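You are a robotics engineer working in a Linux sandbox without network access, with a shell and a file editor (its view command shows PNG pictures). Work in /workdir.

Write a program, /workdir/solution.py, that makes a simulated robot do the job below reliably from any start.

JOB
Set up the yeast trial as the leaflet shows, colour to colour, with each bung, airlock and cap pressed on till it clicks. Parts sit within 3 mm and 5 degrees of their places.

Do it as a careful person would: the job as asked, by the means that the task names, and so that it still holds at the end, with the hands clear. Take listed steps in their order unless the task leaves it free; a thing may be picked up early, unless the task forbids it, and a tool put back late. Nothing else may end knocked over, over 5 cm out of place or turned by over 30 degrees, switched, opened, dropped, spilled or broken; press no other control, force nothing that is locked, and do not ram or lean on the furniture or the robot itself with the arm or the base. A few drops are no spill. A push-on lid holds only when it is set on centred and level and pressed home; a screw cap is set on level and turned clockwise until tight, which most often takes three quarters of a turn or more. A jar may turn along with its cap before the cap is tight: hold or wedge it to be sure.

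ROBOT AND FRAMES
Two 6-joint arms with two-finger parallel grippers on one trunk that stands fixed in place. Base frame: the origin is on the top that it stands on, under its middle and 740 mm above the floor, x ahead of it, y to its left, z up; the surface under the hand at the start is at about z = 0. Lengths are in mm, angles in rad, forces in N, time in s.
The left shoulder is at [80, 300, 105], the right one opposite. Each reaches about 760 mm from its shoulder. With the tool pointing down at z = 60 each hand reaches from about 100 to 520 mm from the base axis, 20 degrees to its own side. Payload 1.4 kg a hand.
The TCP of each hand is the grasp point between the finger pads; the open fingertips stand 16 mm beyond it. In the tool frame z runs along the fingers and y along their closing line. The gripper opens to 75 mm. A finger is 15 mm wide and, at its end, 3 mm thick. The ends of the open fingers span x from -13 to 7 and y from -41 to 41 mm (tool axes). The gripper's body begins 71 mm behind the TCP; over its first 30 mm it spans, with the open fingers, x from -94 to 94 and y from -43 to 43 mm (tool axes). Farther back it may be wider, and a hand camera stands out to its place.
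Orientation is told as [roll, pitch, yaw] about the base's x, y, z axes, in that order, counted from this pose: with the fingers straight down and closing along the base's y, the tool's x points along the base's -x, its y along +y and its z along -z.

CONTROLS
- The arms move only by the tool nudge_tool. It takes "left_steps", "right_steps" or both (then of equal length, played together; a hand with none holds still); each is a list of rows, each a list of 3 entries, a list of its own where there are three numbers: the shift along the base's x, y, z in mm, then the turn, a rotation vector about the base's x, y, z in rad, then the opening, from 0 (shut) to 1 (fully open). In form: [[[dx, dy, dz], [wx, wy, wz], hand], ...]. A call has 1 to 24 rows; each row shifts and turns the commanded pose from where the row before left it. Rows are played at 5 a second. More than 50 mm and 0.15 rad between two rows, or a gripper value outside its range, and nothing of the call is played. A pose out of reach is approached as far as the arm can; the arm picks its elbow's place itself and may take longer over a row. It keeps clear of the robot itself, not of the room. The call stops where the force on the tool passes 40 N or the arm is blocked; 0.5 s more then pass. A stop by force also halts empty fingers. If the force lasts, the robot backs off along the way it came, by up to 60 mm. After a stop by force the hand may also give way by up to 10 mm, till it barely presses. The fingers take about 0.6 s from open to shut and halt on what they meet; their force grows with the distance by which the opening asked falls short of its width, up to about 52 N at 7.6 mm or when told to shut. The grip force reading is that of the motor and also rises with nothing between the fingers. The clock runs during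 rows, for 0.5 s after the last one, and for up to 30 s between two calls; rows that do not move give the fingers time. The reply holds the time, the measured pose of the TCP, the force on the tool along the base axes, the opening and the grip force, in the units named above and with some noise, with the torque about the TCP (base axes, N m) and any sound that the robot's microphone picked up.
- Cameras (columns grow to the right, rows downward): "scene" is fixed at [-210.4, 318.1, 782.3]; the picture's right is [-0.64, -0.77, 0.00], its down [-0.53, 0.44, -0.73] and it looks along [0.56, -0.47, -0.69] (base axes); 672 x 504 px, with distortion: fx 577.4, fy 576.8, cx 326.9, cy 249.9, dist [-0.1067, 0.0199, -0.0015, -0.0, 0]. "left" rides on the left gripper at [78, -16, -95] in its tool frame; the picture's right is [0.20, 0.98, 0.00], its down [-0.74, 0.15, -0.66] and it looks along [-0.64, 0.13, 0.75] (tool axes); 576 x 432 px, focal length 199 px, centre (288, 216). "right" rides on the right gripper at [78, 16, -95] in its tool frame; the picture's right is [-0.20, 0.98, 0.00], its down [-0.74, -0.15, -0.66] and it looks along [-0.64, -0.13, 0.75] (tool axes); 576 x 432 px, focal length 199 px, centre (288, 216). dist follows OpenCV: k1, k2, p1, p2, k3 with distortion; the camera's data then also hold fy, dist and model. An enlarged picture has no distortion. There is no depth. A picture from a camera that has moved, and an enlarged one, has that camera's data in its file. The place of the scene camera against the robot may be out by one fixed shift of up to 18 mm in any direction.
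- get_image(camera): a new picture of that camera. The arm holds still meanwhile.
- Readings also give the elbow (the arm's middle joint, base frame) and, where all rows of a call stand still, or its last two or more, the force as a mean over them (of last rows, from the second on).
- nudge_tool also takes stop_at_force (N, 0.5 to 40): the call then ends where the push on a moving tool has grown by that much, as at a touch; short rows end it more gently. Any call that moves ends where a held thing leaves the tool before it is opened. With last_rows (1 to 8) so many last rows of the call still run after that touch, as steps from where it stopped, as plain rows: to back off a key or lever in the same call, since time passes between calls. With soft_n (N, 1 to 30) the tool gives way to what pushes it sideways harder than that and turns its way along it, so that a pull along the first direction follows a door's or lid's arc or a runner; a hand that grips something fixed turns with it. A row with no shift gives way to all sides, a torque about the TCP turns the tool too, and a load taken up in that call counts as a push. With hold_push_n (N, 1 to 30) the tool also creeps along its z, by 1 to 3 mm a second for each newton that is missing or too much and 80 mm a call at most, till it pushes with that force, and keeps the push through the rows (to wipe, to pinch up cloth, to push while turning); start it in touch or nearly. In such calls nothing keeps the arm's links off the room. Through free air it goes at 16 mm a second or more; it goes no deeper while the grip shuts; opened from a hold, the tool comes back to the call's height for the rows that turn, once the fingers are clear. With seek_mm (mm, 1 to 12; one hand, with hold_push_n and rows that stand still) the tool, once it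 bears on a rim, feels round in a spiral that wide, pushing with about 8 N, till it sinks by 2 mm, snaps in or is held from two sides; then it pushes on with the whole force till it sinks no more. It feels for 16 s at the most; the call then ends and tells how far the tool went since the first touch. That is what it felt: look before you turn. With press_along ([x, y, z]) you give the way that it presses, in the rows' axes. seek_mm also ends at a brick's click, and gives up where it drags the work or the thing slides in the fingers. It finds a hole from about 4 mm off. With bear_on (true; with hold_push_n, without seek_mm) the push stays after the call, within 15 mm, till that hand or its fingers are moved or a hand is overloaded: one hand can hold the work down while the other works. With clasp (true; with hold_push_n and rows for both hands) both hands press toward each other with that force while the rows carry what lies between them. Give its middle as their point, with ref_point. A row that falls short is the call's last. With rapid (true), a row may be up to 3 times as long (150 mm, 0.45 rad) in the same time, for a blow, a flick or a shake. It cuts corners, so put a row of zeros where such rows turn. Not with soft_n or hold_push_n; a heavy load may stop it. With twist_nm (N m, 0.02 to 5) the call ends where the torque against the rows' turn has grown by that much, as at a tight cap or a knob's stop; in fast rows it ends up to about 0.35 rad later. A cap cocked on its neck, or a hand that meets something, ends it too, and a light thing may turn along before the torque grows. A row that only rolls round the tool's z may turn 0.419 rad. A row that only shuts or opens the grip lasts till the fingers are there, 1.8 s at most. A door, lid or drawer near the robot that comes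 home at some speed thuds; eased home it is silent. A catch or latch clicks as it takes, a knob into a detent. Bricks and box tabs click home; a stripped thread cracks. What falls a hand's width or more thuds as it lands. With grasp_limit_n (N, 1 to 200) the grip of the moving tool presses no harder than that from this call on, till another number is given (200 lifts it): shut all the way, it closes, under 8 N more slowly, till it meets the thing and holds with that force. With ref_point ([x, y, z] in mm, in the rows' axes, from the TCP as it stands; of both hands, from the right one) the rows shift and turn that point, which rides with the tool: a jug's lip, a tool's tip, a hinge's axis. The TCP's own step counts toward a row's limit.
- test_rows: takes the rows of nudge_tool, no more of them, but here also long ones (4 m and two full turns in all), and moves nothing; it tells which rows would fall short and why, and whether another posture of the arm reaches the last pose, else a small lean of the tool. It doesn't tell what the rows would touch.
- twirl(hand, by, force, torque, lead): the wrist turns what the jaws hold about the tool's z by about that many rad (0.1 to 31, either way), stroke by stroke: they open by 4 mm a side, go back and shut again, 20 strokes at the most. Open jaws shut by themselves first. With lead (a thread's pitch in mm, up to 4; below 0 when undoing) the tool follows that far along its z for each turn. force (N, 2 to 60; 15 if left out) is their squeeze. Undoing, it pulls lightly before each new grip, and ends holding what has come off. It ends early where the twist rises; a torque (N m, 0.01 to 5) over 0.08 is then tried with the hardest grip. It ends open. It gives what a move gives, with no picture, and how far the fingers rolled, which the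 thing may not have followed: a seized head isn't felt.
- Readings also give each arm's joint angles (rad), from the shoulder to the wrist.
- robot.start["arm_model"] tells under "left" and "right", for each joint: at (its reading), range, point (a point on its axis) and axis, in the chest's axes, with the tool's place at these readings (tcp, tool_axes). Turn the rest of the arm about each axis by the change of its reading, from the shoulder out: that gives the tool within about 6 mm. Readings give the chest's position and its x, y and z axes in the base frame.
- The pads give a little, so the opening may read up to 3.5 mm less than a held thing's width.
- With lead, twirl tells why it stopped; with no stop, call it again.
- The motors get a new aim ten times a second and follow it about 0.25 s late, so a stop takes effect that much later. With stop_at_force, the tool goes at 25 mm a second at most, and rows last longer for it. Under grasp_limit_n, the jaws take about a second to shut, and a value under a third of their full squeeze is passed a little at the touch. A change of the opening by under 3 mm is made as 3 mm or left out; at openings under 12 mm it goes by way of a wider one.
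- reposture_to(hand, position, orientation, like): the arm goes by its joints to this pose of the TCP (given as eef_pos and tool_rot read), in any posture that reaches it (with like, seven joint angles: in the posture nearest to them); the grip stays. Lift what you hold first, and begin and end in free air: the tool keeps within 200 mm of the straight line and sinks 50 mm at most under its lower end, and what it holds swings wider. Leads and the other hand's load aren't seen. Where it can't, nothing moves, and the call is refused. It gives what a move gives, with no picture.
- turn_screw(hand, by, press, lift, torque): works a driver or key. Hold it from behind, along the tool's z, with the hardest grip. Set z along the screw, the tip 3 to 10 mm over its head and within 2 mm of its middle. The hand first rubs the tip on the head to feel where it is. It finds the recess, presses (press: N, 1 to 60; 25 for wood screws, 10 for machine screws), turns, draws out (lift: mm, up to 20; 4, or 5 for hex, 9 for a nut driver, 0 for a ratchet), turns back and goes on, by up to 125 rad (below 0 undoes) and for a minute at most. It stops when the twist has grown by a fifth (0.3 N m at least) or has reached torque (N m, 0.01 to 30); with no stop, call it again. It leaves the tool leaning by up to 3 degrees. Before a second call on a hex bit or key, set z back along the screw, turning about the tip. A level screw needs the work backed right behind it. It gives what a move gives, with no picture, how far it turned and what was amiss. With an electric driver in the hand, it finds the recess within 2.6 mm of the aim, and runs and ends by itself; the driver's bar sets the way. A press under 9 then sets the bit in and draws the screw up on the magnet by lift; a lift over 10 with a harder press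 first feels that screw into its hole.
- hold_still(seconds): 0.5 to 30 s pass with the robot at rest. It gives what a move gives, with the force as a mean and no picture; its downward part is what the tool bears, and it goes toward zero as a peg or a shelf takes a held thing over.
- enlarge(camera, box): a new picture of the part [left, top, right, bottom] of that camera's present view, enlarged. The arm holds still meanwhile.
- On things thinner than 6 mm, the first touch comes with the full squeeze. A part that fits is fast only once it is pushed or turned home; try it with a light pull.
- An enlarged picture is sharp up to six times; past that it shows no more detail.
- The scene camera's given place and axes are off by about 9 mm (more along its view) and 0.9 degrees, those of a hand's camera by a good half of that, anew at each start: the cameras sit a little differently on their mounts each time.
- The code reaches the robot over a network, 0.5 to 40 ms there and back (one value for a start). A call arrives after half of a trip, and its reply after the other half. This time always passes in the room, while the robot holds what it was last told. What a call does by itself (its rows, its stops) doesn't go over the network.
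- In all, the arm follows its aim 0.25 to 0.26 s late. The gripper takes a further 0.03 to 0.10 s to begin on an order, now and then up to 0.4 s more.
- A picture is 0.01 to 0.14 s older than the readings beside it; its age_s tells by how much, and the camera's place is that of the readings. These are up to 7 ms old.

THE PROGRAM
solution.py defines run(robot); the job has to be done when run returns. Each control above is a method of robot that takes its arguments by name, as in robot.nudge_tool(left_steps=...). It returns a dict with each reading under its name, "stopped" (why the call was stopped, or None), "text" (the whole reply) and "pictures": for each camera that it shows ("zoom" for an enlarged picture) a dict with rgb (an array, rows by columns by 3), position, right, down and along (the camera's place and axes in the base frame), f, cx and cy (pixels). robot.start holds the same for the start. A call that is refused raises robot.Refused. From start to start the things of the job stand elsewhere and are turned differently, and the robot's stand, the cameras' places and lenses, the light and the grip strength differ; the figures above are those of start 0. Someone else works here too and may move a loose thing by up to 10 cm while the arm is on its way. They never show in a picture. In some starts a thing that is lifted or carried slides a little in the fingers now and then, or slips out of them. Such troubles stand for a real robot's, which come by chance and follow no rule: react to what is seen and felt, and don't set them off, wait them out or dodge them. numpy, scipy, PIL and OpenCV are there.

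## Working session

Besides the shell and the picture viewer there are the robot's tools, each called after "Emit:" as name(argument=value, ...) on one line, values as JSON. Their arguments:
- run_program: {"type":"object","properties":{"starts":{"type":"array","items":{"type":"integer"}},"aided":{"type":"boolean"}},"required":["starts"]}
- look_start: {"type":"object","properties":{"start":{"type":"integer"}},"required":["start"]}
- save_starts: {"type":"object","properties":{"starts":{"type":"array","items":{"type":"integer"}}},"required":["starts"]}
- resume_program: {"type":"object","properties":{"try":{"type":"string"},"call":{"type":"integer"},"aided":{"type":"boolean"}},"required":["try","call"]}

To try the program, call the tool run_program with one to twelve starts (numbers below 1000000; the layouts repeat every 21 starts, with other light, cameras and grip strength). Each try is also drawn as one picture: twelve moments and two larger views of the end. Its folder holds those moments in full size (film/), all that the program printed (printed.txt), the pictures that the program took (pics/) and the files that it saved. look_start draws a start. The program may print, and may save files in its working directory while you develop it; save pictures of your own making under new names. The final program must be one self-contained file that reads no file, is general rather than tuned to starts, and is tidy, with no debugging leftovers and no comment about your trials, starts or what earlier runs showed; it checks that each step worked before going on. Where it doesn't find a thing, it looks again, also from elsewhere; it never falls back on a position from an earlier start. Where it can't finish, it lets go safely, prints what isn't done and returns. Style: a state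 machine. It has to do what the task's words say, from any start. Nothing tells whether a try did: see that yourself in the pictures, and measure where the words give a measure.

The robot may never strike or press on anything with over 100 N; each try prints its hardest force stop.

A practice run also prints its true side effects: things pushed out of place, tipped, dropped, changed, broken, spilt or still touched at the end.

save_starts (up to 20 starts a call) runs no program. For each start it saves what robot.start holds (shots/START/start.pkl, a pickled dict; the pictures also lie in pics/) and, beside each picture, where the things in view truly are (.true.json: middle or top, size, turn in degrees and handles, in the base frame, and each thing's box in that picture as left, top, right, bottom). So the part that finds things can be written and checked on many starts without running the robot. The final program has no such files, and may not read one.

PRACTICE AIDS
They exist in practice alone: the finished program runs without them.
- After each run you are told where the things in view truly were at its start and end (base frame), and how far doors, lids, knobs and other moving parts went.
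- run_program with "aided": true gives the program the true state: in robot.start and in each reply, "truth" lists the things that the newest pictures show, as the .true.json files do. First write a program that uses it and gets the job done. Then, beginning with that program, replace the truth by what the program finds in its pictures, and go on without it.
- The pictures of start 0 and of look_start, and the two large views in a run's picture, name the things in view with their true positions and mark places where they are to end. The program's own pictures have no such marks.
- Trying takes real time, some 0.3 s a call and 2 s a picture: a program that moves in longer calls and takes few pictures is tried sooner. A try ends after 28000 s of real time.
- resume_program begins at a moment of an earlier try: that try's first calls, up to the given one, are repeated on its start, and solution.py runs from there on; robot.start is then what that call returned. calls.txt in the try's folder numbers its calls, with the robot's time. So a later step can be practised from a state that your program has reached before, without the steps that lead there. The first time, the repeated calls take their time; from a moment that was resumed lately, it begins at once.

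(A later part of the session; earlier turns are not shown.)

```bash
cd /workdir && ls && wc -l m/* x/* && cat build.py && cat m/a_head.py m/b_arm.py m/c_things.py
```

```text
build.py
fit2.py
fit3.py
fitm.py
fm.py
geo.py
geo2.py
kin0.py
lb
lg
lib.py
m
mont.py
ovl.py
pics
py
resume.txt
runs
sfm.py
sfm2.py
shots
solution.py
src
start0
tmp
x
    99 m/a_head.py
   192 m/b_arm.py
   145 m/c_things.py
   171 m/d_view.py
   112 m/da_wire.py
   148 m/e_calib.py
   206 m/f_find.py
   145 m/g_plan.py
   162 m/h_robot.py
    87 m/i_survey.py
   165 m/j_grasp.py
   384 m/k_job.py
    78 x/dev.py
    15 x/e1.py
    26 x/e2.py
    20 x/e3.py
    21 x/e4.py
    15 x/r1.py
     8 x/r2.py
    14 x/s1.py
    20 x/s2.py
  2233 total
"""build.py [final] extra...  -> solution.py (or lib.py)"""
import sys,glob,re
args=sys.argv[1:]
src=''.join(open(f).read() for f in sorted(glob.glob('/workdir/m/[a-y]*_*.py')))
open('/workdir/lib.py','w').write(src)
if args and args[0]=='final':
    src='\n'.join(l for l in src.split('\n') if not l.rstrip().endswith('# DEV')).rstrip()+'\n'
    open('/workdir/solution.py','w').write(src)
elif args:
    open('/workdir/solution.py','w').write(src+''.join(open(a).read() for a in args))
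"""Set up the yeast trial: bottles into the rack, then bungs, airlocks and dust caps.

The hand cameras survey the table and calibrate both arms. A state machine then takes the
parts one at a time: it plans a grasp, looks, grips, looks again, sets the part on its seat,
presses it home and checks the result.
"""
import itertools
from collections import Counter
from contextlib import suppress
from dataclasses import dataclass, replace
from enum import Enum, auto

import cv2
import numpy as np
from scipy import sparse
from scipy.ndimage import gaussian_filter1d, grey_opening, maximum_filter1d
from scipy.sparse.csgraph import connected_components, dijkstra
from scipy.spatial.distance import cdist
from scipy.spatial.transform import Rotation

DEG = np.pi / 180
UP = np.array([0.0, 0.0, 1.0])


class Trouble(Exception):
    """A step did not go as it should."""


# ---------------------------------------------------------------- rigid motions

def shift(*xyz):
    pose = np.eye(4)
    pose[:3, 3] = np.ravel(xyz)
    return pose


def turn(axis, angle):
    """Turns about axis 0, 1 or 2, for one angle or an array of them."""
    angle = np.asarray(angle, float)
    pose = np.tile(np.eye(4), angle.shape + (1, 1))
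    i, j = (axis + 1) % 3, (axis + 2) % 3
    pose[..., i, i] = pose[..., j, j] = np.cos(angle)
    pose[..., j, i], pose[..., i, j] = np.sin(angle), -np.sin(angle)
    return pose


def motion(step):
    """The pose of a shift step[:3] and a rotation vector step[3:]."""
    pose = shift(step[:3])
    pose[:3, :3] = Rotation.from_rotvec(step[3:]).as_matrix()
    return pose


def moved(pose, step):
    """The pose shifted, and turned about its own origin, along the base's axes."""
    result = motion(step)
    result[:3, :3] = result[:3, :3] @ pose[:3, :3]
    result[:3, 3] += pose[:3, 3]
    return result


def difference(start, end):
    """The step that moved() needs to get from start to end."""
    rotation = end[..., :3, :3] @ np.swapaxes(start[..., :3, :3], -1, -2)
    return np.concatenate([end[..., :3, 3] - start[..., :3, 3],
                           Rotation.from_matrix(rotation).as_rotvec()], -1)


def apply(pose, points):
    return points @ np.swapaxes(pose[..., :3, :3], -1, -2) + pose[..., None, :3, 3]


def inverse(pose):
    return np.linalg.inv(pose)


def length(vectors):
    return np.linalg.norm(vectors, axis=-1)


def unit(vectors):
    return vectors / np.maximum(length(vectors), 1e-9)[..., None]


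def upended(axis):
    """A rotation that takes z to the given direction."""
    return turn(2, np.arctan2(axis[1], axis[0])) @ turn(1, np.arccos(np.clip(axis[2], -1, 1)))


def lean(pose):
    """The angle between a pose's z and the vertical."""
    return np.arccos(np.clip(pose[..., 2, 2], -1, 1))



def respun(pose, like):
    """The pose turned about its own z, till it is as near as it can be to another."""
    m = pose[:3, :3].T @ like[:3, :3]
    return pose @ turn(2, np.arctan2(m[1, 0] - m[0, 1], m[0, 0] + m[1, 1]))

# ---------------------------------------------------------------- the arms

LOWER = np.array([-2.58, -1.536, -1.25, -1.536, -1.536, -2.059])
UPPER = np.array([2.58, 2.059, 1.4835, 1.536, 1.536, 2.059])
JOINT_AXES = (2, 1, 1, 1, 2, 0)
JOINT_PLACES = [shift(p) for p in
                ((0, 0, 0), (20, 0, 0), (0, 0, 264), (245, 0, 60), (74, 0, 0), (0, 0, 0))]
FLANGE = shift(166.25, 0, -44) @ turn(1, np.pi / 2)
FINGERS_DOWN = turn(1, np.pi)
MASSES = ((1, 1.5, (0, 0, 132)), (2, 1.0, (122, 0, 30)), (3, 0.45, (74, 0, 0)),
          (4, 0.4, (20, 0, 0)), (5, 0.78, (74, 0, -12)))
JOINT_STIFFNESS = np.array([400, 350, 500, 13.5, 13.5, 13.5])  # N m / rad
DRAG = np.array([0.14, 0.22, 0.2, 0.65, 0.6, 0.6]) * DEG  # how far each joint trails its command
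BACKLASH = DRAG * (1, 0, 0, 0, 0, 0)  # the part of this that the readings do not show
OPEN = 75.0

# How a real arm differs from its readings: usual value and spread of each parameter.
OFFSETS, STAND, MOUNT, SOFTNESS, PLAY = (slice(0, 6), slice(6, 12), slice(12, 18),
                                         slice(18, 24), 24)
FLAW_USUAL = np.r_[np.array([0, 0, -0.6, 1.3, 0, 0]) * DEG, 5, 1.5, -4, -0.15 * DEG, -1.2 * DEG, 0,
                   np.zeros(6), np.array([0, 0.045, 0.11, 0.15, 0.7, 0.7]) * DEG, 0.25 * DEG]
FLAW_SPREAD = np.r_[np.array([0.7, 0.8, 0.8, 2.5, 2, 3]) * DEG, 7, 4, 2, 0.3 * DEG, 0.5 * DEG, 1e-5,
                    6, 6, 6, np.full(3, 0.5 * DEG),
                    np.array([1e-3, 0.02, 0.05, 0.15, 0.3, 0.3]) * DEG, 0.1 * DEG]


def chain(angles):
    """The frames of the six links and of the tool, in the frame of the arm's foot."""
    frames, frame = [], np.eye(4)
    for joint, (axis, place) in enumerate(zip(JOINT_AXES, JOINT_PLACES)):
        frame = frame @ place @ turn(axis, angles[..., joint])
        frames.append(frame)
    return np.stack(frames + [frame @ FLANGE], -3)


def unchain(tool):
    """The joint angles for tool poses in the frame of the arm's foot; NaN out of reach."""
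    wrist = tool @ inverse(FLANGE)
    x, y, z = (wrist[..., k, 3] for k in range(3))
    swing = np.arctan2(y, x)
    m = turn(2, -swing) @ wrist
    pitch = np.arctan2(-m[..., 2, 0], m[..., 0, 0])
    out, up = np.hypot(x, y) - 20 - 74 * np.cos(pitch), z + 74 * np.sin(pitch)
    upper, fore, span = 264.0, np.hypot(245, 60), np.hypot(out, up)
    with np.errstate(invalid='ignore'):
        rise = np.arctan2(up, out) + np.arccos((upper**2 + span**2 - fore**2) / (2 * upper * span))
    shoulder = np.pi / 2 - rise
    elbow = (np.arctan2(60, 245) - shoulder
             - np.arctan2(up - upper * np.sin(rise), out - upper * np.cos(rise)))
    return np.stack([swing, shoulder, elbow, pitch - shoulder - elbow,
                     np.arcsin(np.clip(m[..., 1, 0], -1, 1)),
                     np.arctan2(-m[..., 1, 2], m[..., 1, 1])], -1)


def joint_torques(frames, point, force):
    """The torques (N m) that a force at a point puts on the six joints."""
    axes = np.stack([frames[..., j, :3, axis] for j, axis in enumerate(JOINT_AXES)], -2)
    levers = point[..., None, :] - frames[..., :6, :3, 3]
    return (axes * np.cross(levers, force)).sum(-1) / 1000


def load_torques(angles, push, gravity=9.81):
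    """The torques of the arm's weight, and of what the tool meets as it pushes down."""
    frames = chain(angles)
    forces = [(link, -gravity * mass, centre) for link, mass, centre in MASSES] + [(6, push, (0, 0, 0))]
    return sum(joint_torques(frames, (frames[..., link, :, :] @ np.r_[centre, 1])[..., :3], force * UP)
               * (np.arange(6) <= link) for link, force, centre in forces if force)


def yielding(angles, push):
    """How far the motors give way as the tool pushes down with this force."""
    return load_torques(angles, push, 0) / JOINT_STIFFNESS


def leeway(angles):
    """How far the nearest joint is from its stop; negative out of reach."""
    return np.nan_to_num(np.minimum(angles - LOWER, UPPER - angles).min(-1), nan=-1.0)


def row_of_balls(start, end, radius, count):
    return [(*p, radius) for p in np.linspace(start, end, count)]


def finger_balls():
    """Balls (x, y, z, r) that fill one finger whose pad lies in the plane y = 0."""
    balls = []
    for z in (14.5, 9, 3, -4, -12, -21, -31, -42, -55):
        back = np.interp(z, (-50, -43, -30, -7, 16), (-95, -68, -48, -25, -5))
        r = np.interp(z, (-52, -30, -10, 16), (24, 14, 7, 3)) / 2
        count = int((7 - back) / (6 + r)) + 2
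        balls += row_of_balls((back + r, r, z), (7 - r, r, z), r, count)
    edges = row_of_balls((3, 8, -22), (3, 25, -56), 5, 4) + row_of_balls((3, 4, -22), (3, 4, -56), 4, 4)
    return np.array(balls + edges)


FINGER = finger_balls()
PALM = np.array([ball for y in (-33, -11, 11, 33)
                 for ball in row_of_balls((-86, y, -75), (-4, y, -75), 13, 5)]
                + row_of_balls((-44, 0, -100), (-44, 0, -180), 31, 4) + [(-83, 0, -96, 18)])
LINKS = {1: np.array(row_of_balls((0, 0, 115), (0, 0, 215), 42, 3)),
         2: np.array(row_of_balls((0, 0, 5), (55, 0, 55), 54, 2)
                     + row_of_balls((100, 0, 60), (210, 0, 60), 33, 4) + [(245, 0, 60, 42)]),
         3: np.array([(10, 0, 45, 34), (45, 0, 65, 34), (74, 0, 55, 35), (74, 0, 85, 35)])}


class Arm:
    """One arm: its calibrated model and what is known of its present state."""

    def __init__(self, name, start):
        self.name, self.side = name, 1 if name == 'left' else -1
        self.foot = shift(60, 300 * self.side, 105)
        self.rest = np.array([1.1 * self.side, -0.3, -0.25, 1.0, 0.0, 0.0])
        self.flaws = FLAW_USUAL.copy()
        self.level = np.eye(4)
        self.white = np.ones(3)
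        self.held = self.grasp = None
        self.push = 0.0             # the force with which it is told to push down
        self.heading = np.zeros(6)  # from -1 to 1: which way the command strains at each joint
        self.update(start)
        self.aim, self.opening = self.reading, OPEN
        self.mount = inverse(self.reading) @ camera_pose(start['pictures'][name])

    def update(self, reply):
        roll, pitch, yaw = reply[self.name + '_tool_rot']
        self.reading = (shift(reply[self.name + '_eef_pos']) @ turn(2, yaw) @ turn(1, pitch)
                        @ turn(0, roll) @ FINGERS_DOWN)
        self.angles = self.motor_angles(self.reading) - BACKLASH * self.heading
        self.width = reply[self.name + '_grip_width']
        self.force = np.array(reply.get(self.name + '_mean force', reply[self.name + '_ft_force']))
        if self.held:
            self.held.pose = self.tool() @ inverse(self.grasp)

    def motor_angles(self, reading):
        return unchain(inverse(self.foot) @ reading)

    def motor_pose(self, angles):
        return self.foot @ chain(angles)[..., 6, :, :]

    def stand(self, flaws):
        return self.level @ self.foot @ motion(flaws[STAND])

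    def sag(self, angles, flaws):
        torques = load_torques(angles, self.push)
        sag = flaws[OFFSETS] + flaws[SOFTNESS] * torques
        sag[..., 1] += flaws[PLAY] * np.tanh(torques[..., 1] / 0.4)
        return sag

    def frames(self, angles, flaws=None):
        """The true frames of the links and the tool at these motor angles."""
        flaws = self.flaws if flaws is None else flaws
        return self.stand(flaws) @ chain(angles + self.sag(angles, flaws))

    def tool(self, angles=None):
        return self.frames(self.angles if angles is None else angles)[..., 6, :, :]

    def camera(self, angles, flaws=None):
        flaws = self.flaws if flaws is None else flaws
        return self.frames(angles, flaws)[..., 6, :, :] @ self.mount @ motion(flaws[MOUNT])

    def solve(self, tool):
        """The motor angles that bring the tool to these true poses."""
        true = unchain(inverse(self.stand(self.flaws)) @ tool)
        return true - self.sag(true - self.sag(true, self.flaws), self.flaws)

    def lag(self):
        """How far the joints trail their commands."""
        return np.nan_to_num(self.motor_angles(self.aim) - self.angles)

    def command(self, reading):
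        change = np.nan_to_num(self.motor_angles(reading) - self.motor_angles(self.aim))
        self.aim, self.heading = reading, np.clip(self.heading + change / DRAG, -1, 1)

    def hand_balls(self, opening):
        fingers = [(FINGER + (0, opening / 2, 0, 0)) * (1, side, 1, 1) for side in (1, -1)]
        camera = row_of_balls((0, 0, -120), (64, -14 * self.side, -118), 14, 4)
        return np.vstack([*fingers, PALM, camera, (84, -16 * self.side, -110, 22)])

    def balls(self, angles, opening):
        """Centres and radii of balls that fill the arm, from the shoulder to the hand."""
        frames = self.frames(angles)
        groups = {**LINKS, 6: self.hand_balls(opening)}
        centres = [apply(frames[..., link, :, :], group[:, :3]) for link, group in groups.items()]
        return np.concatenate(centres, -2), np.vstack(list(groups.values()))[:, 3]


def camera_pose(picture):
    pose = shift(picture['position'])
    axes = np.array([picture[key] for key in ('right', 'down', 'along')]).T
    pose[:3, :3] = Rotation.from_matrix(axes).as_matrix()
    return pose


# ---------------------------------------------------------------- the things

COLOURS = ('red', 'yellow', 'blue')
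KINDS = ('bottle', 'bung', 'airlock', 'cap')


def rings(*profile):
    """Points on circles (radius, height) about z."""
    around = np.linspace(0, 2 * np.pi, 48, endpoint=False)
    return np.vstack([np.c_[r * np.cos(around), r * np.sin(around), np.full(48, z)]
                      for r, z in profile])


def block(long, wide, high):
    return np.array(list(itertools.product((-long / 2, long / 2), (-wide / 2, wide / 2), (0, high))))


@dataclass
class Shape:
    """A kind of thing, in its own frame: z is up when it is in its place, from its lowest point."""
    solids: list            # (bottom, top, half length, half width, radius)
    coloured: list          # convex pieces that show its colour
    middle: float           # the height of the middle of these
    profile: tuple = ()     # lines of (radius, height) along which a round part shows edges
    within: tuple = ()      # more such lines, which show through its clear wall
    width: float = 0.0      # between the pads
    grips: tuple = ()       # (height on the axis, x and z of that point in the tool's frame)
    squeeze: float = 0.0    # the force to hold it with
    soft: bool = False      # whether it gives between the fingers
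    sinks: float = 0.0      # how far it goes into or over its seat
    catch: float = 0.0      # how far short of that it may rest before it is pressed
    force: float = 0.0      # the hardest push with which it is pressed
    clench: float = 0.0     # the force to hold it with meanwhile
    twist: float = 0.0      # how far it is twisted in its seat if it does not snap

    @property
    def height(self):
        return max(solid[1] for solid in self.solids)


def drums(*stack):
    return [(bottom, top, 0, 0, radius) for bottom, top, radius in stack]


SHAPES = {
    'bottle': Shape(
        drums((0, 96, 28), (96, 102, 25.5), (102, 107, 21), (107, 128, 17.4)),
        [rings((28.2, 42), (28.2, 78.4))], 60,
        ([(28.2, 42), (28.2, 78.2)], [(17.4, 107), (17.4, 128), (14, 128)]),
        ([(27.9, 82.1)], [(13.3, 107)], [(13.3, 127.1)]),
        width=35, grips=((119, -1, 7),), squeeze=50, sinks=32),
    'bung': Shape(
        drums((0, 14, 13), (14, 28, 19)),
        [rings((19, 14), (19, 28)), rings((11.5, 0), (13, 14))], 18,
        ([(11.2, 0)], [(19, 14), (19, 28), (6.7, 28), (4.8, 26.4)]),
        width=38, grips=((22, 0, 10), (19, 0, 12)), squeeze=9, soft=True,
        sinks=14, catch=6, force=30, clench=45, twist=70 * DEG),
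    'airlock': Shape(
        drums((0, 23, 4.6), (23, 29, 12.5), (29, 88, 17)),
        [rings((10, 23), (17, 29), (17, 88))], 56,
        ([(3.4, 0), (4.6, 2.7), (4.6, 23), (12, 23), (17, 29), (17, 88), (15.4, 88)],),
        ([(10.5, 35), (10.4, 71.6)],),
        width=34, grips=((58, -1, 6), (76, -1, 8), (38, -1, 8)), squeeze=40,
        sinks=24, catch=3, force=28, clench=45),
    'cap': Shape(
        drums((0, 16, 20.4)),
        [rings((20.4, 0), (20.4, 14.8), (19.2, 16))], 8,
        ([(20.4, 0), (20.4, 14.8), (19.2, 16)],),
        width=41, grips=((10, 1, 12), (6, 1, 12)), squeeze=8, soft=True,
        sinks=11, catch=3, force=20, clench=17),
    'rack': Shape([(0, 40, 145, 45, 0), (0, 6, 170, 14, 0)], [block(290, 90, 40)], 20),
    'stand': Shape([(0, 28, 85, 25, 0)], [block(170, 50, 28)], 14),
    'leaflet': Shape([(-170, 0, 153, 225, 0)], [], 0),
}
LEAFLET_LEAN = 30 * DEG
WELLS, WELL_FLOOR = (-95.0, 0.0, 95.0), 8.0


@dataclass(eq=False)
class Thing:
    kind: str
    colour: str
    pose: np.ndarray
    home: bool = False

    def __str__(self):
        return f'{self.colour} {self.kind}'

    @property
    def shape(self):
        return SHAPES[self.kind]

    @property
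    def middle(self):
        return self.pose[:3, 3] + self.shape.middle * self.pose[:3, 2]

    def at(self, pose):
        return Thing(self.kind, self.colour, pose)

    def solids(self, padding=0.0):
        return [solid(self.pose @ shift(0, 0, (bottom + top) / 2),
                      (x, y, (top - bottom) / 2), radius, padding)
                for bottom, top, x, y, radius in self.shape.solids]

    def balls(self):
        """Balls (x, y, z, r) along the skin of a round part, in its own frame."""
        return np.vstack([np.c_[rings((radius - 3, z))[::4], np.full(12, 3.0)]
                          for bottom, top, _, _, radius in self.shape.solids
                          for z in np.linspace(bottom + 3, top - 3, int(top - bottom + 22) // 16)])


def solid(pose, half, radius=0.0, padding=0.0):
    """A box with rounded upright edges, as one row of numbers; a drum is such a box too."""
    return np.r_[pose[:3, 3], pose[:3, :3].ravel(), half, radius, padding]


def gaps(centres, radii, solids):
    """For each set of balls, the narrowest gap to the solids; wide gaps are only bounded."""
    solids = np.array(solids)
    points, radii = centres.reshape(-1, 3), np.broadcast_to(radii, centres.shape[:-1]).ravel()
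    sizes = length(solids[:, 12:15] + solids[:, 15:16] * (0.71, 0.71, 0)) + solids[:, 16]
    table = cdist(points, solids[:, :3]) - sizes - radii[:, None]
    i, k = np.nonzero(table < 30)
    near = solids[k]
    local = np.einsum('ni,nij->nj', points[i] - near[:, :3], near[:, 3:12].reshape(-1, 3, 3))
    x, y, z = (np.abs(local) - near[:, 12:15]).T
    across = (np.hypot(np.maximum(x, 0), np.maximum(y, 0)) + np.minimum(np.maximum(x, y), 0)
              - near[:, 15])
    table[i, k] = (np.hypot(np.maximum(across, 0), np.maximum(z, 0))
                   + np.minimum(np.maximum(across, z), 0) - near[:, 16] - radii[i])
    return table.reshape(len(centres), -1).min(1)


def rod(start, end, radius, padding):
    start, end = np.array(start, float), np.array(end, float)
    return solid(shift((start + end) / 2) @ upended(unit(end - start)),
                 (0, 0, length(end - start) / 2), radius, padding)


TRUNK = [rod((-5, 0, 0), (-5, 0, 110), 55, 8), rod((-10, 0, 90), (-170, 0, 550), 30, 15),
         rod((-125, 0, 560), (-125, 0, 800), 110, 15),
         *(rod((60, y, 0), (60, y, 130), 48, 4) for y in (300, -300)),
         *(solid(shift(60, y, 0), (38, 100, 5), 0, 3) for y in (300, -300))]
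```

```bash
cd /workdir && cat m/g_plan.py m/j_grasp.py
```

```text
# ---------------------------------------------------------------- free space

CEILING = 282.0  # nothing on the table is taller
STAND_OFF = 50.0  # the length of the straight way to and from a grasp
JOINT_LEVERS = np.array([500, 450, 350, 220, 170, 110.0])


class World:
    """What is known of the table, and the ways that are free for the arms."""

    def __init__(self, arms):
        self.arms = arms
        self.things, self.wells = {}, None
        self.doubt = CEILING  # below this height there may be things that are not known
        self.random = np.random.default_rng(1)

    def other(self, arm):
        return self.arms[arm is self.arms[0]]

    def parts(self):
        return [thing for thing in self.things.values() if thing.kind in KINDS]

    def missing(self):
        """The kinds and colours of the parts whose place is not known."""
        return [(kind, colour) for kind in KINDS for colour in COLOURS
                if f'{colour} {kind}' not in self.things]

    def missing_height(self):
        return max((SHAPES[kind].height for kind, _ in self.missing()), default=0)

    def obstacles(self, arm, leave_out=(), parked=False):
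        other = self.other(arm)
        centres, radii = other.balls(other.rest if parked else other.angles, OPEN)
        solids = TRUNK + [solid(shift(centre), (0, 0, radius), radius, 25)
                          for k, (centre, radius) in enumerate(zip(centres, radii))
                          if radius > 15 or k % 9 == 0]
        for thing in self.things.values():
            if thing not in leave_out and thing is not arm.held:
                solids += thing.solids(6 if thing.kind == 'leaflet' else 0)
        return solids

    def clearance(self, arm, angles, opening, solids, load=None):
        """The narrowest gap round the arm and its load (a part and its grasp), per posture."""
        result = np.full(len(angles), -99.0)
        valid = np.nonzero(leeway(angles) > 0)[0]
        for some in np.array_split(valid, len(valid) // 200 + 1) if len(valid) else ():
            centres, radii = arm.balls(angles[some], opening)
            if load:
                part, grasp = load
                balls = part.balls()
                poses = arm.tool(angles[some]) @ inverse(grasp)
                centres = np.concatenate([centres, apply(poses, balls[:, :3])], 1)
                radii = np.r_[radii, balls[:, 3]]
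            height = centres[..., 2] - radii
            height -= self.doubt * (length(centres[..., :2] - arm.foot[:2, 3]) + radii > 170)
            height *= np.where(radii < 4, 3, 1)  # fingertips may come closer to the table
            own = length(centres[:, 10:, None] - centres[:, None, :4]) - radii[10:, None] - 60
            result[some] = np.min([gaps(centres, radii, solids), height.min(1), own.min((1, 2)),
                                   centres[..., 0].min(1) + 160], 0)
            if load and part.kind == 'bottle':
                result[some[lean(poses) > max(20 * DEG, lean(part.pose) + 5 * DEG)]] = -99.0
        return result

    def way_out(self, arm, tool, opening, solids, load=None):
        """The best direction for a straight move away from a pose of the tool, and the room in it."""
        ways = unit(np.array([UP - 0.8 * tool[:3, 2], UP, 0.3 * UP - tool[:3, 2]]))
        if load:
            balls = load[0].balls()
            if gaps(apply(tool @ inverse(load[1]), balls[:, :3])[None], balls[:, 3], solids)[0] < -3:
                ways, load = UP[None], None  # it sits in something
        steps = np.linspace(0.2, 1, 5) * STAND_OFF
        postures = arm.solve(np.array([shift(way * step) @ tool for way in ways for step in steps]))
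        room = np.minimum(self.clearance(arm, postures, opening, solids, load),
                          60 * leeway(postures) - 1).reshape(len(ways), -1).clip(-6, 6)
        best = (room.min(1) + room.mean(1) / 10).argmax()
        return ways[best], room[best].min()

    def route(self, arm, goal, opening):
        """Postures that lead freely from the arm's present one to the goal, or None."""
        solids, load = self.obstacles(arm), arm.held and (arm.held, arm.grasp)
        ends = np.clip([arm.angles, goal], LOWER + 1e-3, UPPER - 1e-3)
        room = self.clearance(arm, ends, opening, solids, load)

        def margin(postures):
            away = cdist(postures * JOINT_LEVERS, ends * JOINT_LEVERS)
            return np.minimum(14, (np.minimum(room, 8) - 1.5 + 0.08 * away).min(1))

        def free(postures):
            return self.clearance(arm, postures, opening, solids, load) > margin(postures)

        def passable(a, b):
            return free(np.linspace(a, b, int(length((b - a) * JOINT_LEVERS) / 12) + 3)).all()

        if passable(*ends):
            return [goal]
        for count in (500, 2500):
            blend = np.clip(self.random.uniform(-0.3, 1.3, (count, 1)), 0, 1)
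            scatter = self.random.normal(size=(count, 6)) * self.random.uniform(0.05, 0.5, (count, 1))
            nodes = ends[0] + blend * (ends[1] - ends[0]) + scatter
            nodes[::2, 3] -= scatter[::2, 1:4].sum(1)
            nodes = np.vstack([ends, nodes[(leeway(nodes) > 0.05) & free(nodes)][:count // 5]])
            costs, checked = cdist(nodes * JOINT_LEVERS, nodes * JOINT_LEVERS) + 40, set()
            for _ in range(count // 3):
                total, before = dijkstra(costs, indices=1, return_predecessors=True)
                if np.isinf(total[0]):
                    break
                path = [0]
                while path[-1] != 1:
                    path.append(before[path[-1]])
                for a, b in set(itertools.pairwise(path)) - checked:
                    if not passable(nodes[a], nodes[b]):
                        costs[a, b] = costs[b, a] = 0
                        break
                    checked.add((a, b))
                else:
                    return list(nodes[path[1:]])
        return None

    def viewpoints(self, arm, targets, count, distance, facing):
        """Unlike postures that together give the best sight of the targets, in a handy order."""
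        low, high = (-1.7, -0.7, -1.1, -1.3, -1.3, -1.9), (1.7, 1.5, 1.2, 1.4, 1.3, 1.9)
        angles = self.random.uniform(low, high, (8000, 6))
        tools = arm.tool(angles)
        angles = angles[(tools[:, 2, 3] > max(110, self.doubt)) & (tools[:, 2, 2] < 0.1)
                        & (np.abs(tools[:, 1, 3]) < 640)]
        room = self.clearance(arm, angles, OPEN, self.obstacles(arm))
        angles = angles[room > (14 if self.doubt == CEILING else 35)]
        lens, cameras = View(arm, WIDE), arm.camera(angles)
        seen = lens.shows(apply(lens.pose @ inverse(cameras), targets), 25)
        sight = cameras[:, None, :3, 3] - targets
        worth = (seen * np.minimum(1, distance / length(sight)) ** 2
                 * np.clip(1.5 * unit(sight) @ facing, 0, 1))
        need, novelty, chosen = np.ones(len(targets)), np.ones(len(angles)), []
        for _ in range(count):
            best = np.argmax(worth @ need * novelty)
            chosen.append(angles[best])
            need *= 1 - 0.75 * np.sqrt(worth[best])
            novelty *= 1 - 0.9 * np.exp(-(length((angles - angles[best])[:, 1:]) / 0.9) ** 2)
            novelty[best] = 0
        tour = [arm.angles]
        while chosen:
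            tour.append(chosen.pop(np.argmin(length((chosen - tour[-1]) * JOINT_LEVERS))))
        return tour[1:]



# ---------------------------------------------------------------- choosing grasps

TILTS = np.arange(-180, 180, 10) * DEG
SPIN = 10 * DEG
SPINS = turn(2, np.arange(36) * SPIN)
HOVER = 8.0                        # how far over its seat a part is first lined up
WIDE_GAP, NARROW_GAP = 22.0, 14.0  # how much wider than a part the fingers take and leave it
DETOUR_COST = 6.0                  # of putting a part down on the way, to take it anew


def grasps(arm, part):
    """The poses of the tool, in a part's frame, in which the hand can hold it, and their costs."""
    choices = list(itertools.product(enumerate(part.shape.grips), TILTS))
    poses = np.array([shift(0, 0, height) @ turn(1, np.pi - tilt) @ shift(-x, 0, -z)
                      for (_, (height, x, z)), tilt in choices])
    hand = arm.hand_balls(part.shape.width + 2)
    fits = gaps(apply(poses, hand[:, :3]), hand[:, 3], part.at(np.eye(4)).solids()) > 0
    return poses[fits], np.array([0.6 * rank for (rank, _), _ in choices])[fits]


@dataclass
class Stance:
    """A pose of the tool at a part, and the direction in which the open hand leaves it."""
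    cost: float
    arm: Arm
    tool: np.ndarray
    way: np.ndarray


class Stances:
    """The ways in which an arm can 'take', 'leave' or 'seat' a part in one pose."""

    def __init__(self, world, arm, part, pose, role, poses, costs=None):
        costs = np.zeros(len(poses)) if costs is None else costs
        self.world, self.arm, self.role = world, arm, role
        self.part, self.pose, self.grasps = part, pose, poses
        self.opening = part.shape.width + (WIDE_GAP if role == 'take' else NARROW_GAP)
        self.solids = world.obstacles(arm, [part], parked=True)
        self.tools = pose @ SPINS @ poses[:, None]
        angles, slant = arm.solve(self.tools), np.abs(self.tools[..., 2, 1])
        valid = (leeway(angles) > 0.04) & (slant < 0.3) & np.isfinite(costs)[:, None]
        angles = angles[valid]
        room = world.clearance(arm, angles, self.opening, self.solids)
        push = max(3, part.shape.force * (role == 'seat'))
        self.costs, self.ways = np.full(valid.shape, np.inf), {}
        self.costs[valid] = (np.where(room > 3, 10 / np.clip(room, 3, 25), np.inf)
                             + 0.2 / leeway(angles) + 10 * slant[valid]
                             + length(yielding(angles, push) * (6, 6, 6, 6, 12, 12)))
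        self.costs += costs[:, None]
        if role == 'seat':
            ahead = [np.roll(np.isfinite(self.costs), k, 1) for k in range(int(part.shape.twist / SPIN) + 1)]
            self.costs += 0.3 * (~np.logical_and.accumulate(ahead)).sum(0)

    def free(self):
        """Costs that rule out, for another pose, the grasps that are of no use in this one."""
        return np.where(np.isfinite(self.costs.min(1)), 0, np.inf)

    def best(self, index):
        """The cheapest stance with one grasp that can also be reached and left, or None."""
        while np.isfinite(self.costs[index].min()):
            key = (index, self.costs[index].argmin())
            if key not in self.ways:
                self.ways[key] = self.way(self.tools[key], self.grasps[index])
            if self.ways[key] is not None:
                return Stance(self.costs[key], self.arm, self.tools[key], self.ways[key])
            self.costs[key] = np.inf
        return None

    def cheapest(self):
        """The cheapest stance with any of the grasps, or None."""
        return cheapest(map(self.best, range(len(self.grasps))))

    def way(self, tool, grasp):
        """The direction in which the hand comes and goes, or None where it has no room."""
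        world, arm, part = self.world, self.arm, self.part
        if self.role == 'seat':
            rise = np.linspace(0, part.shape.sinks + HOVER + STROKE, 5)
            postures = arm.solve(np.array([shift(each * UP) @ tool for each in rise]))
            if (leeway(postures).min() < 0.03
                    or world.clearance(arm, postures, self.opening, self.solids).min() < 3):
                return None
        elif world.way_out(arm, tool, part.shape.width, self.solids, (part, grasp))[1] < 2:
            return None
        way, room = world.way_out(arm, tool, self.opening, self.solids + part.at(self.pose).solids())
        return way if room > 2 else None


@dataclass
class Move:
    """A plan to take a part with one arm and to bring it to its seat or to a resting place."""
    cost: float
    part: Thing
    take: Stance
    goal: np.ndarray
    role: str


def pair_up(take, leave):
    """The cheapest move that has the same grasp in both poses, or None."""
    while True:
        totals = take.costs.min(1) + leave.costs.min(1)
        index = totals.argmin()
        if np.isinf(totals[index]):
            return None
        start, end = take.best(index), leave.best(index)
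        if start and end and start.cost + end.cost <= totals[index]:
            return Move(totals[index], take.part, start, leave.pose, leave.role)


def cheapest(choices):
    return min(filter(None, choices), key=lambda choice: choice.cost, default=None)


def resting_places(world, part, lying):
    """Poses of a part, upright or lying, on roomy spots of the table between the arms."""
    solids = TRUNK + [each for thing in world.things.values() if thing is not part
                      for each in thing.solids()]
    spots = np.array(list(itertools.product(range(160, 461, 30), range(-330, 331, 30), [0.0])))
    room = gaps(spots[:, None] + 15 * UP, 0, solids)
    worth = np.minimum(room, 100) - 0.15 * length(spots - (320, 0, 0)) - 999 * (room < 58)
    for _ in range(8):
        spot = spots[worth.argmax()]
        if worth.max() < -500:
            return
        worth[length(spots - spot) < 110] = -999
        for yaw in range(0, 360, 30) if lying else (0,):
            pose = (shift(spot) @ turn(2, yaw * DEG) @ turn(1, lying * np.pi / 2)
                    @ shift(0, 0, -part.shape.height / 2))
            yield shift(0, 0, -resting_height(part.shape, pose)) @ pose


def plan_refit(world, part, seat):
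    """A move that takes hold of a part that is on its seat but not home."""
    stance = cheapest(Stances(world, arm, part, part.pose, 'seat', *grasps(arm, part)).cheapest()
                      for arm in world.arms)
    return stance and Move(0.0, part, stance, seat, 'refit')


def plan_move(world, part, seat):
    """The next move for a part: straight to its seat, or first to where it can be taken better."""
    choices = {arm: grasps(arm, part) for arm in world.arms}

    def stances(arm, pose, role, costs):
        return Stances(world, arm, part, pose, role, choices[arm][0], costs)

    takes = [stances(arm, part.pose, 'take', costs) for arm, (_, costs) in choices.items()]
    seats = [] if seat is None else [stances(arm, seat, 'seat', 0 * costs)
                                     for arm, (_, costs) in choices.items()]
    direct = cheapest(map(pair_up, takes, seats))
    if direct and direct.cost < 2 * DETOUR_COST:
        return direct
    detours, first_legs = [], []
    lying = part.kind == 'airlock' or (part.kind != 'bottle' and lean(part.pose) > 135 * DEG)
    for pose in resting_places(world, part, lying):
        first = cheapest(pair_up(take, stances(take.arm, pose, 'leave', take.free())) for take in takes)
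        second = first and cheapest(pair_up(stances(end.arm, pose, 'take', end.free()), end)
                                    for end in seats)
        first_legs.append(first)
        if second:
            detours.append(replace(first, cost=DETOUR_COST + first.cost / 2 + second.cost))
        if len(detours) == (8 if lying else 2):
            break
    return cheapest([direct, *detours]) or cheapest(first_legs)
```

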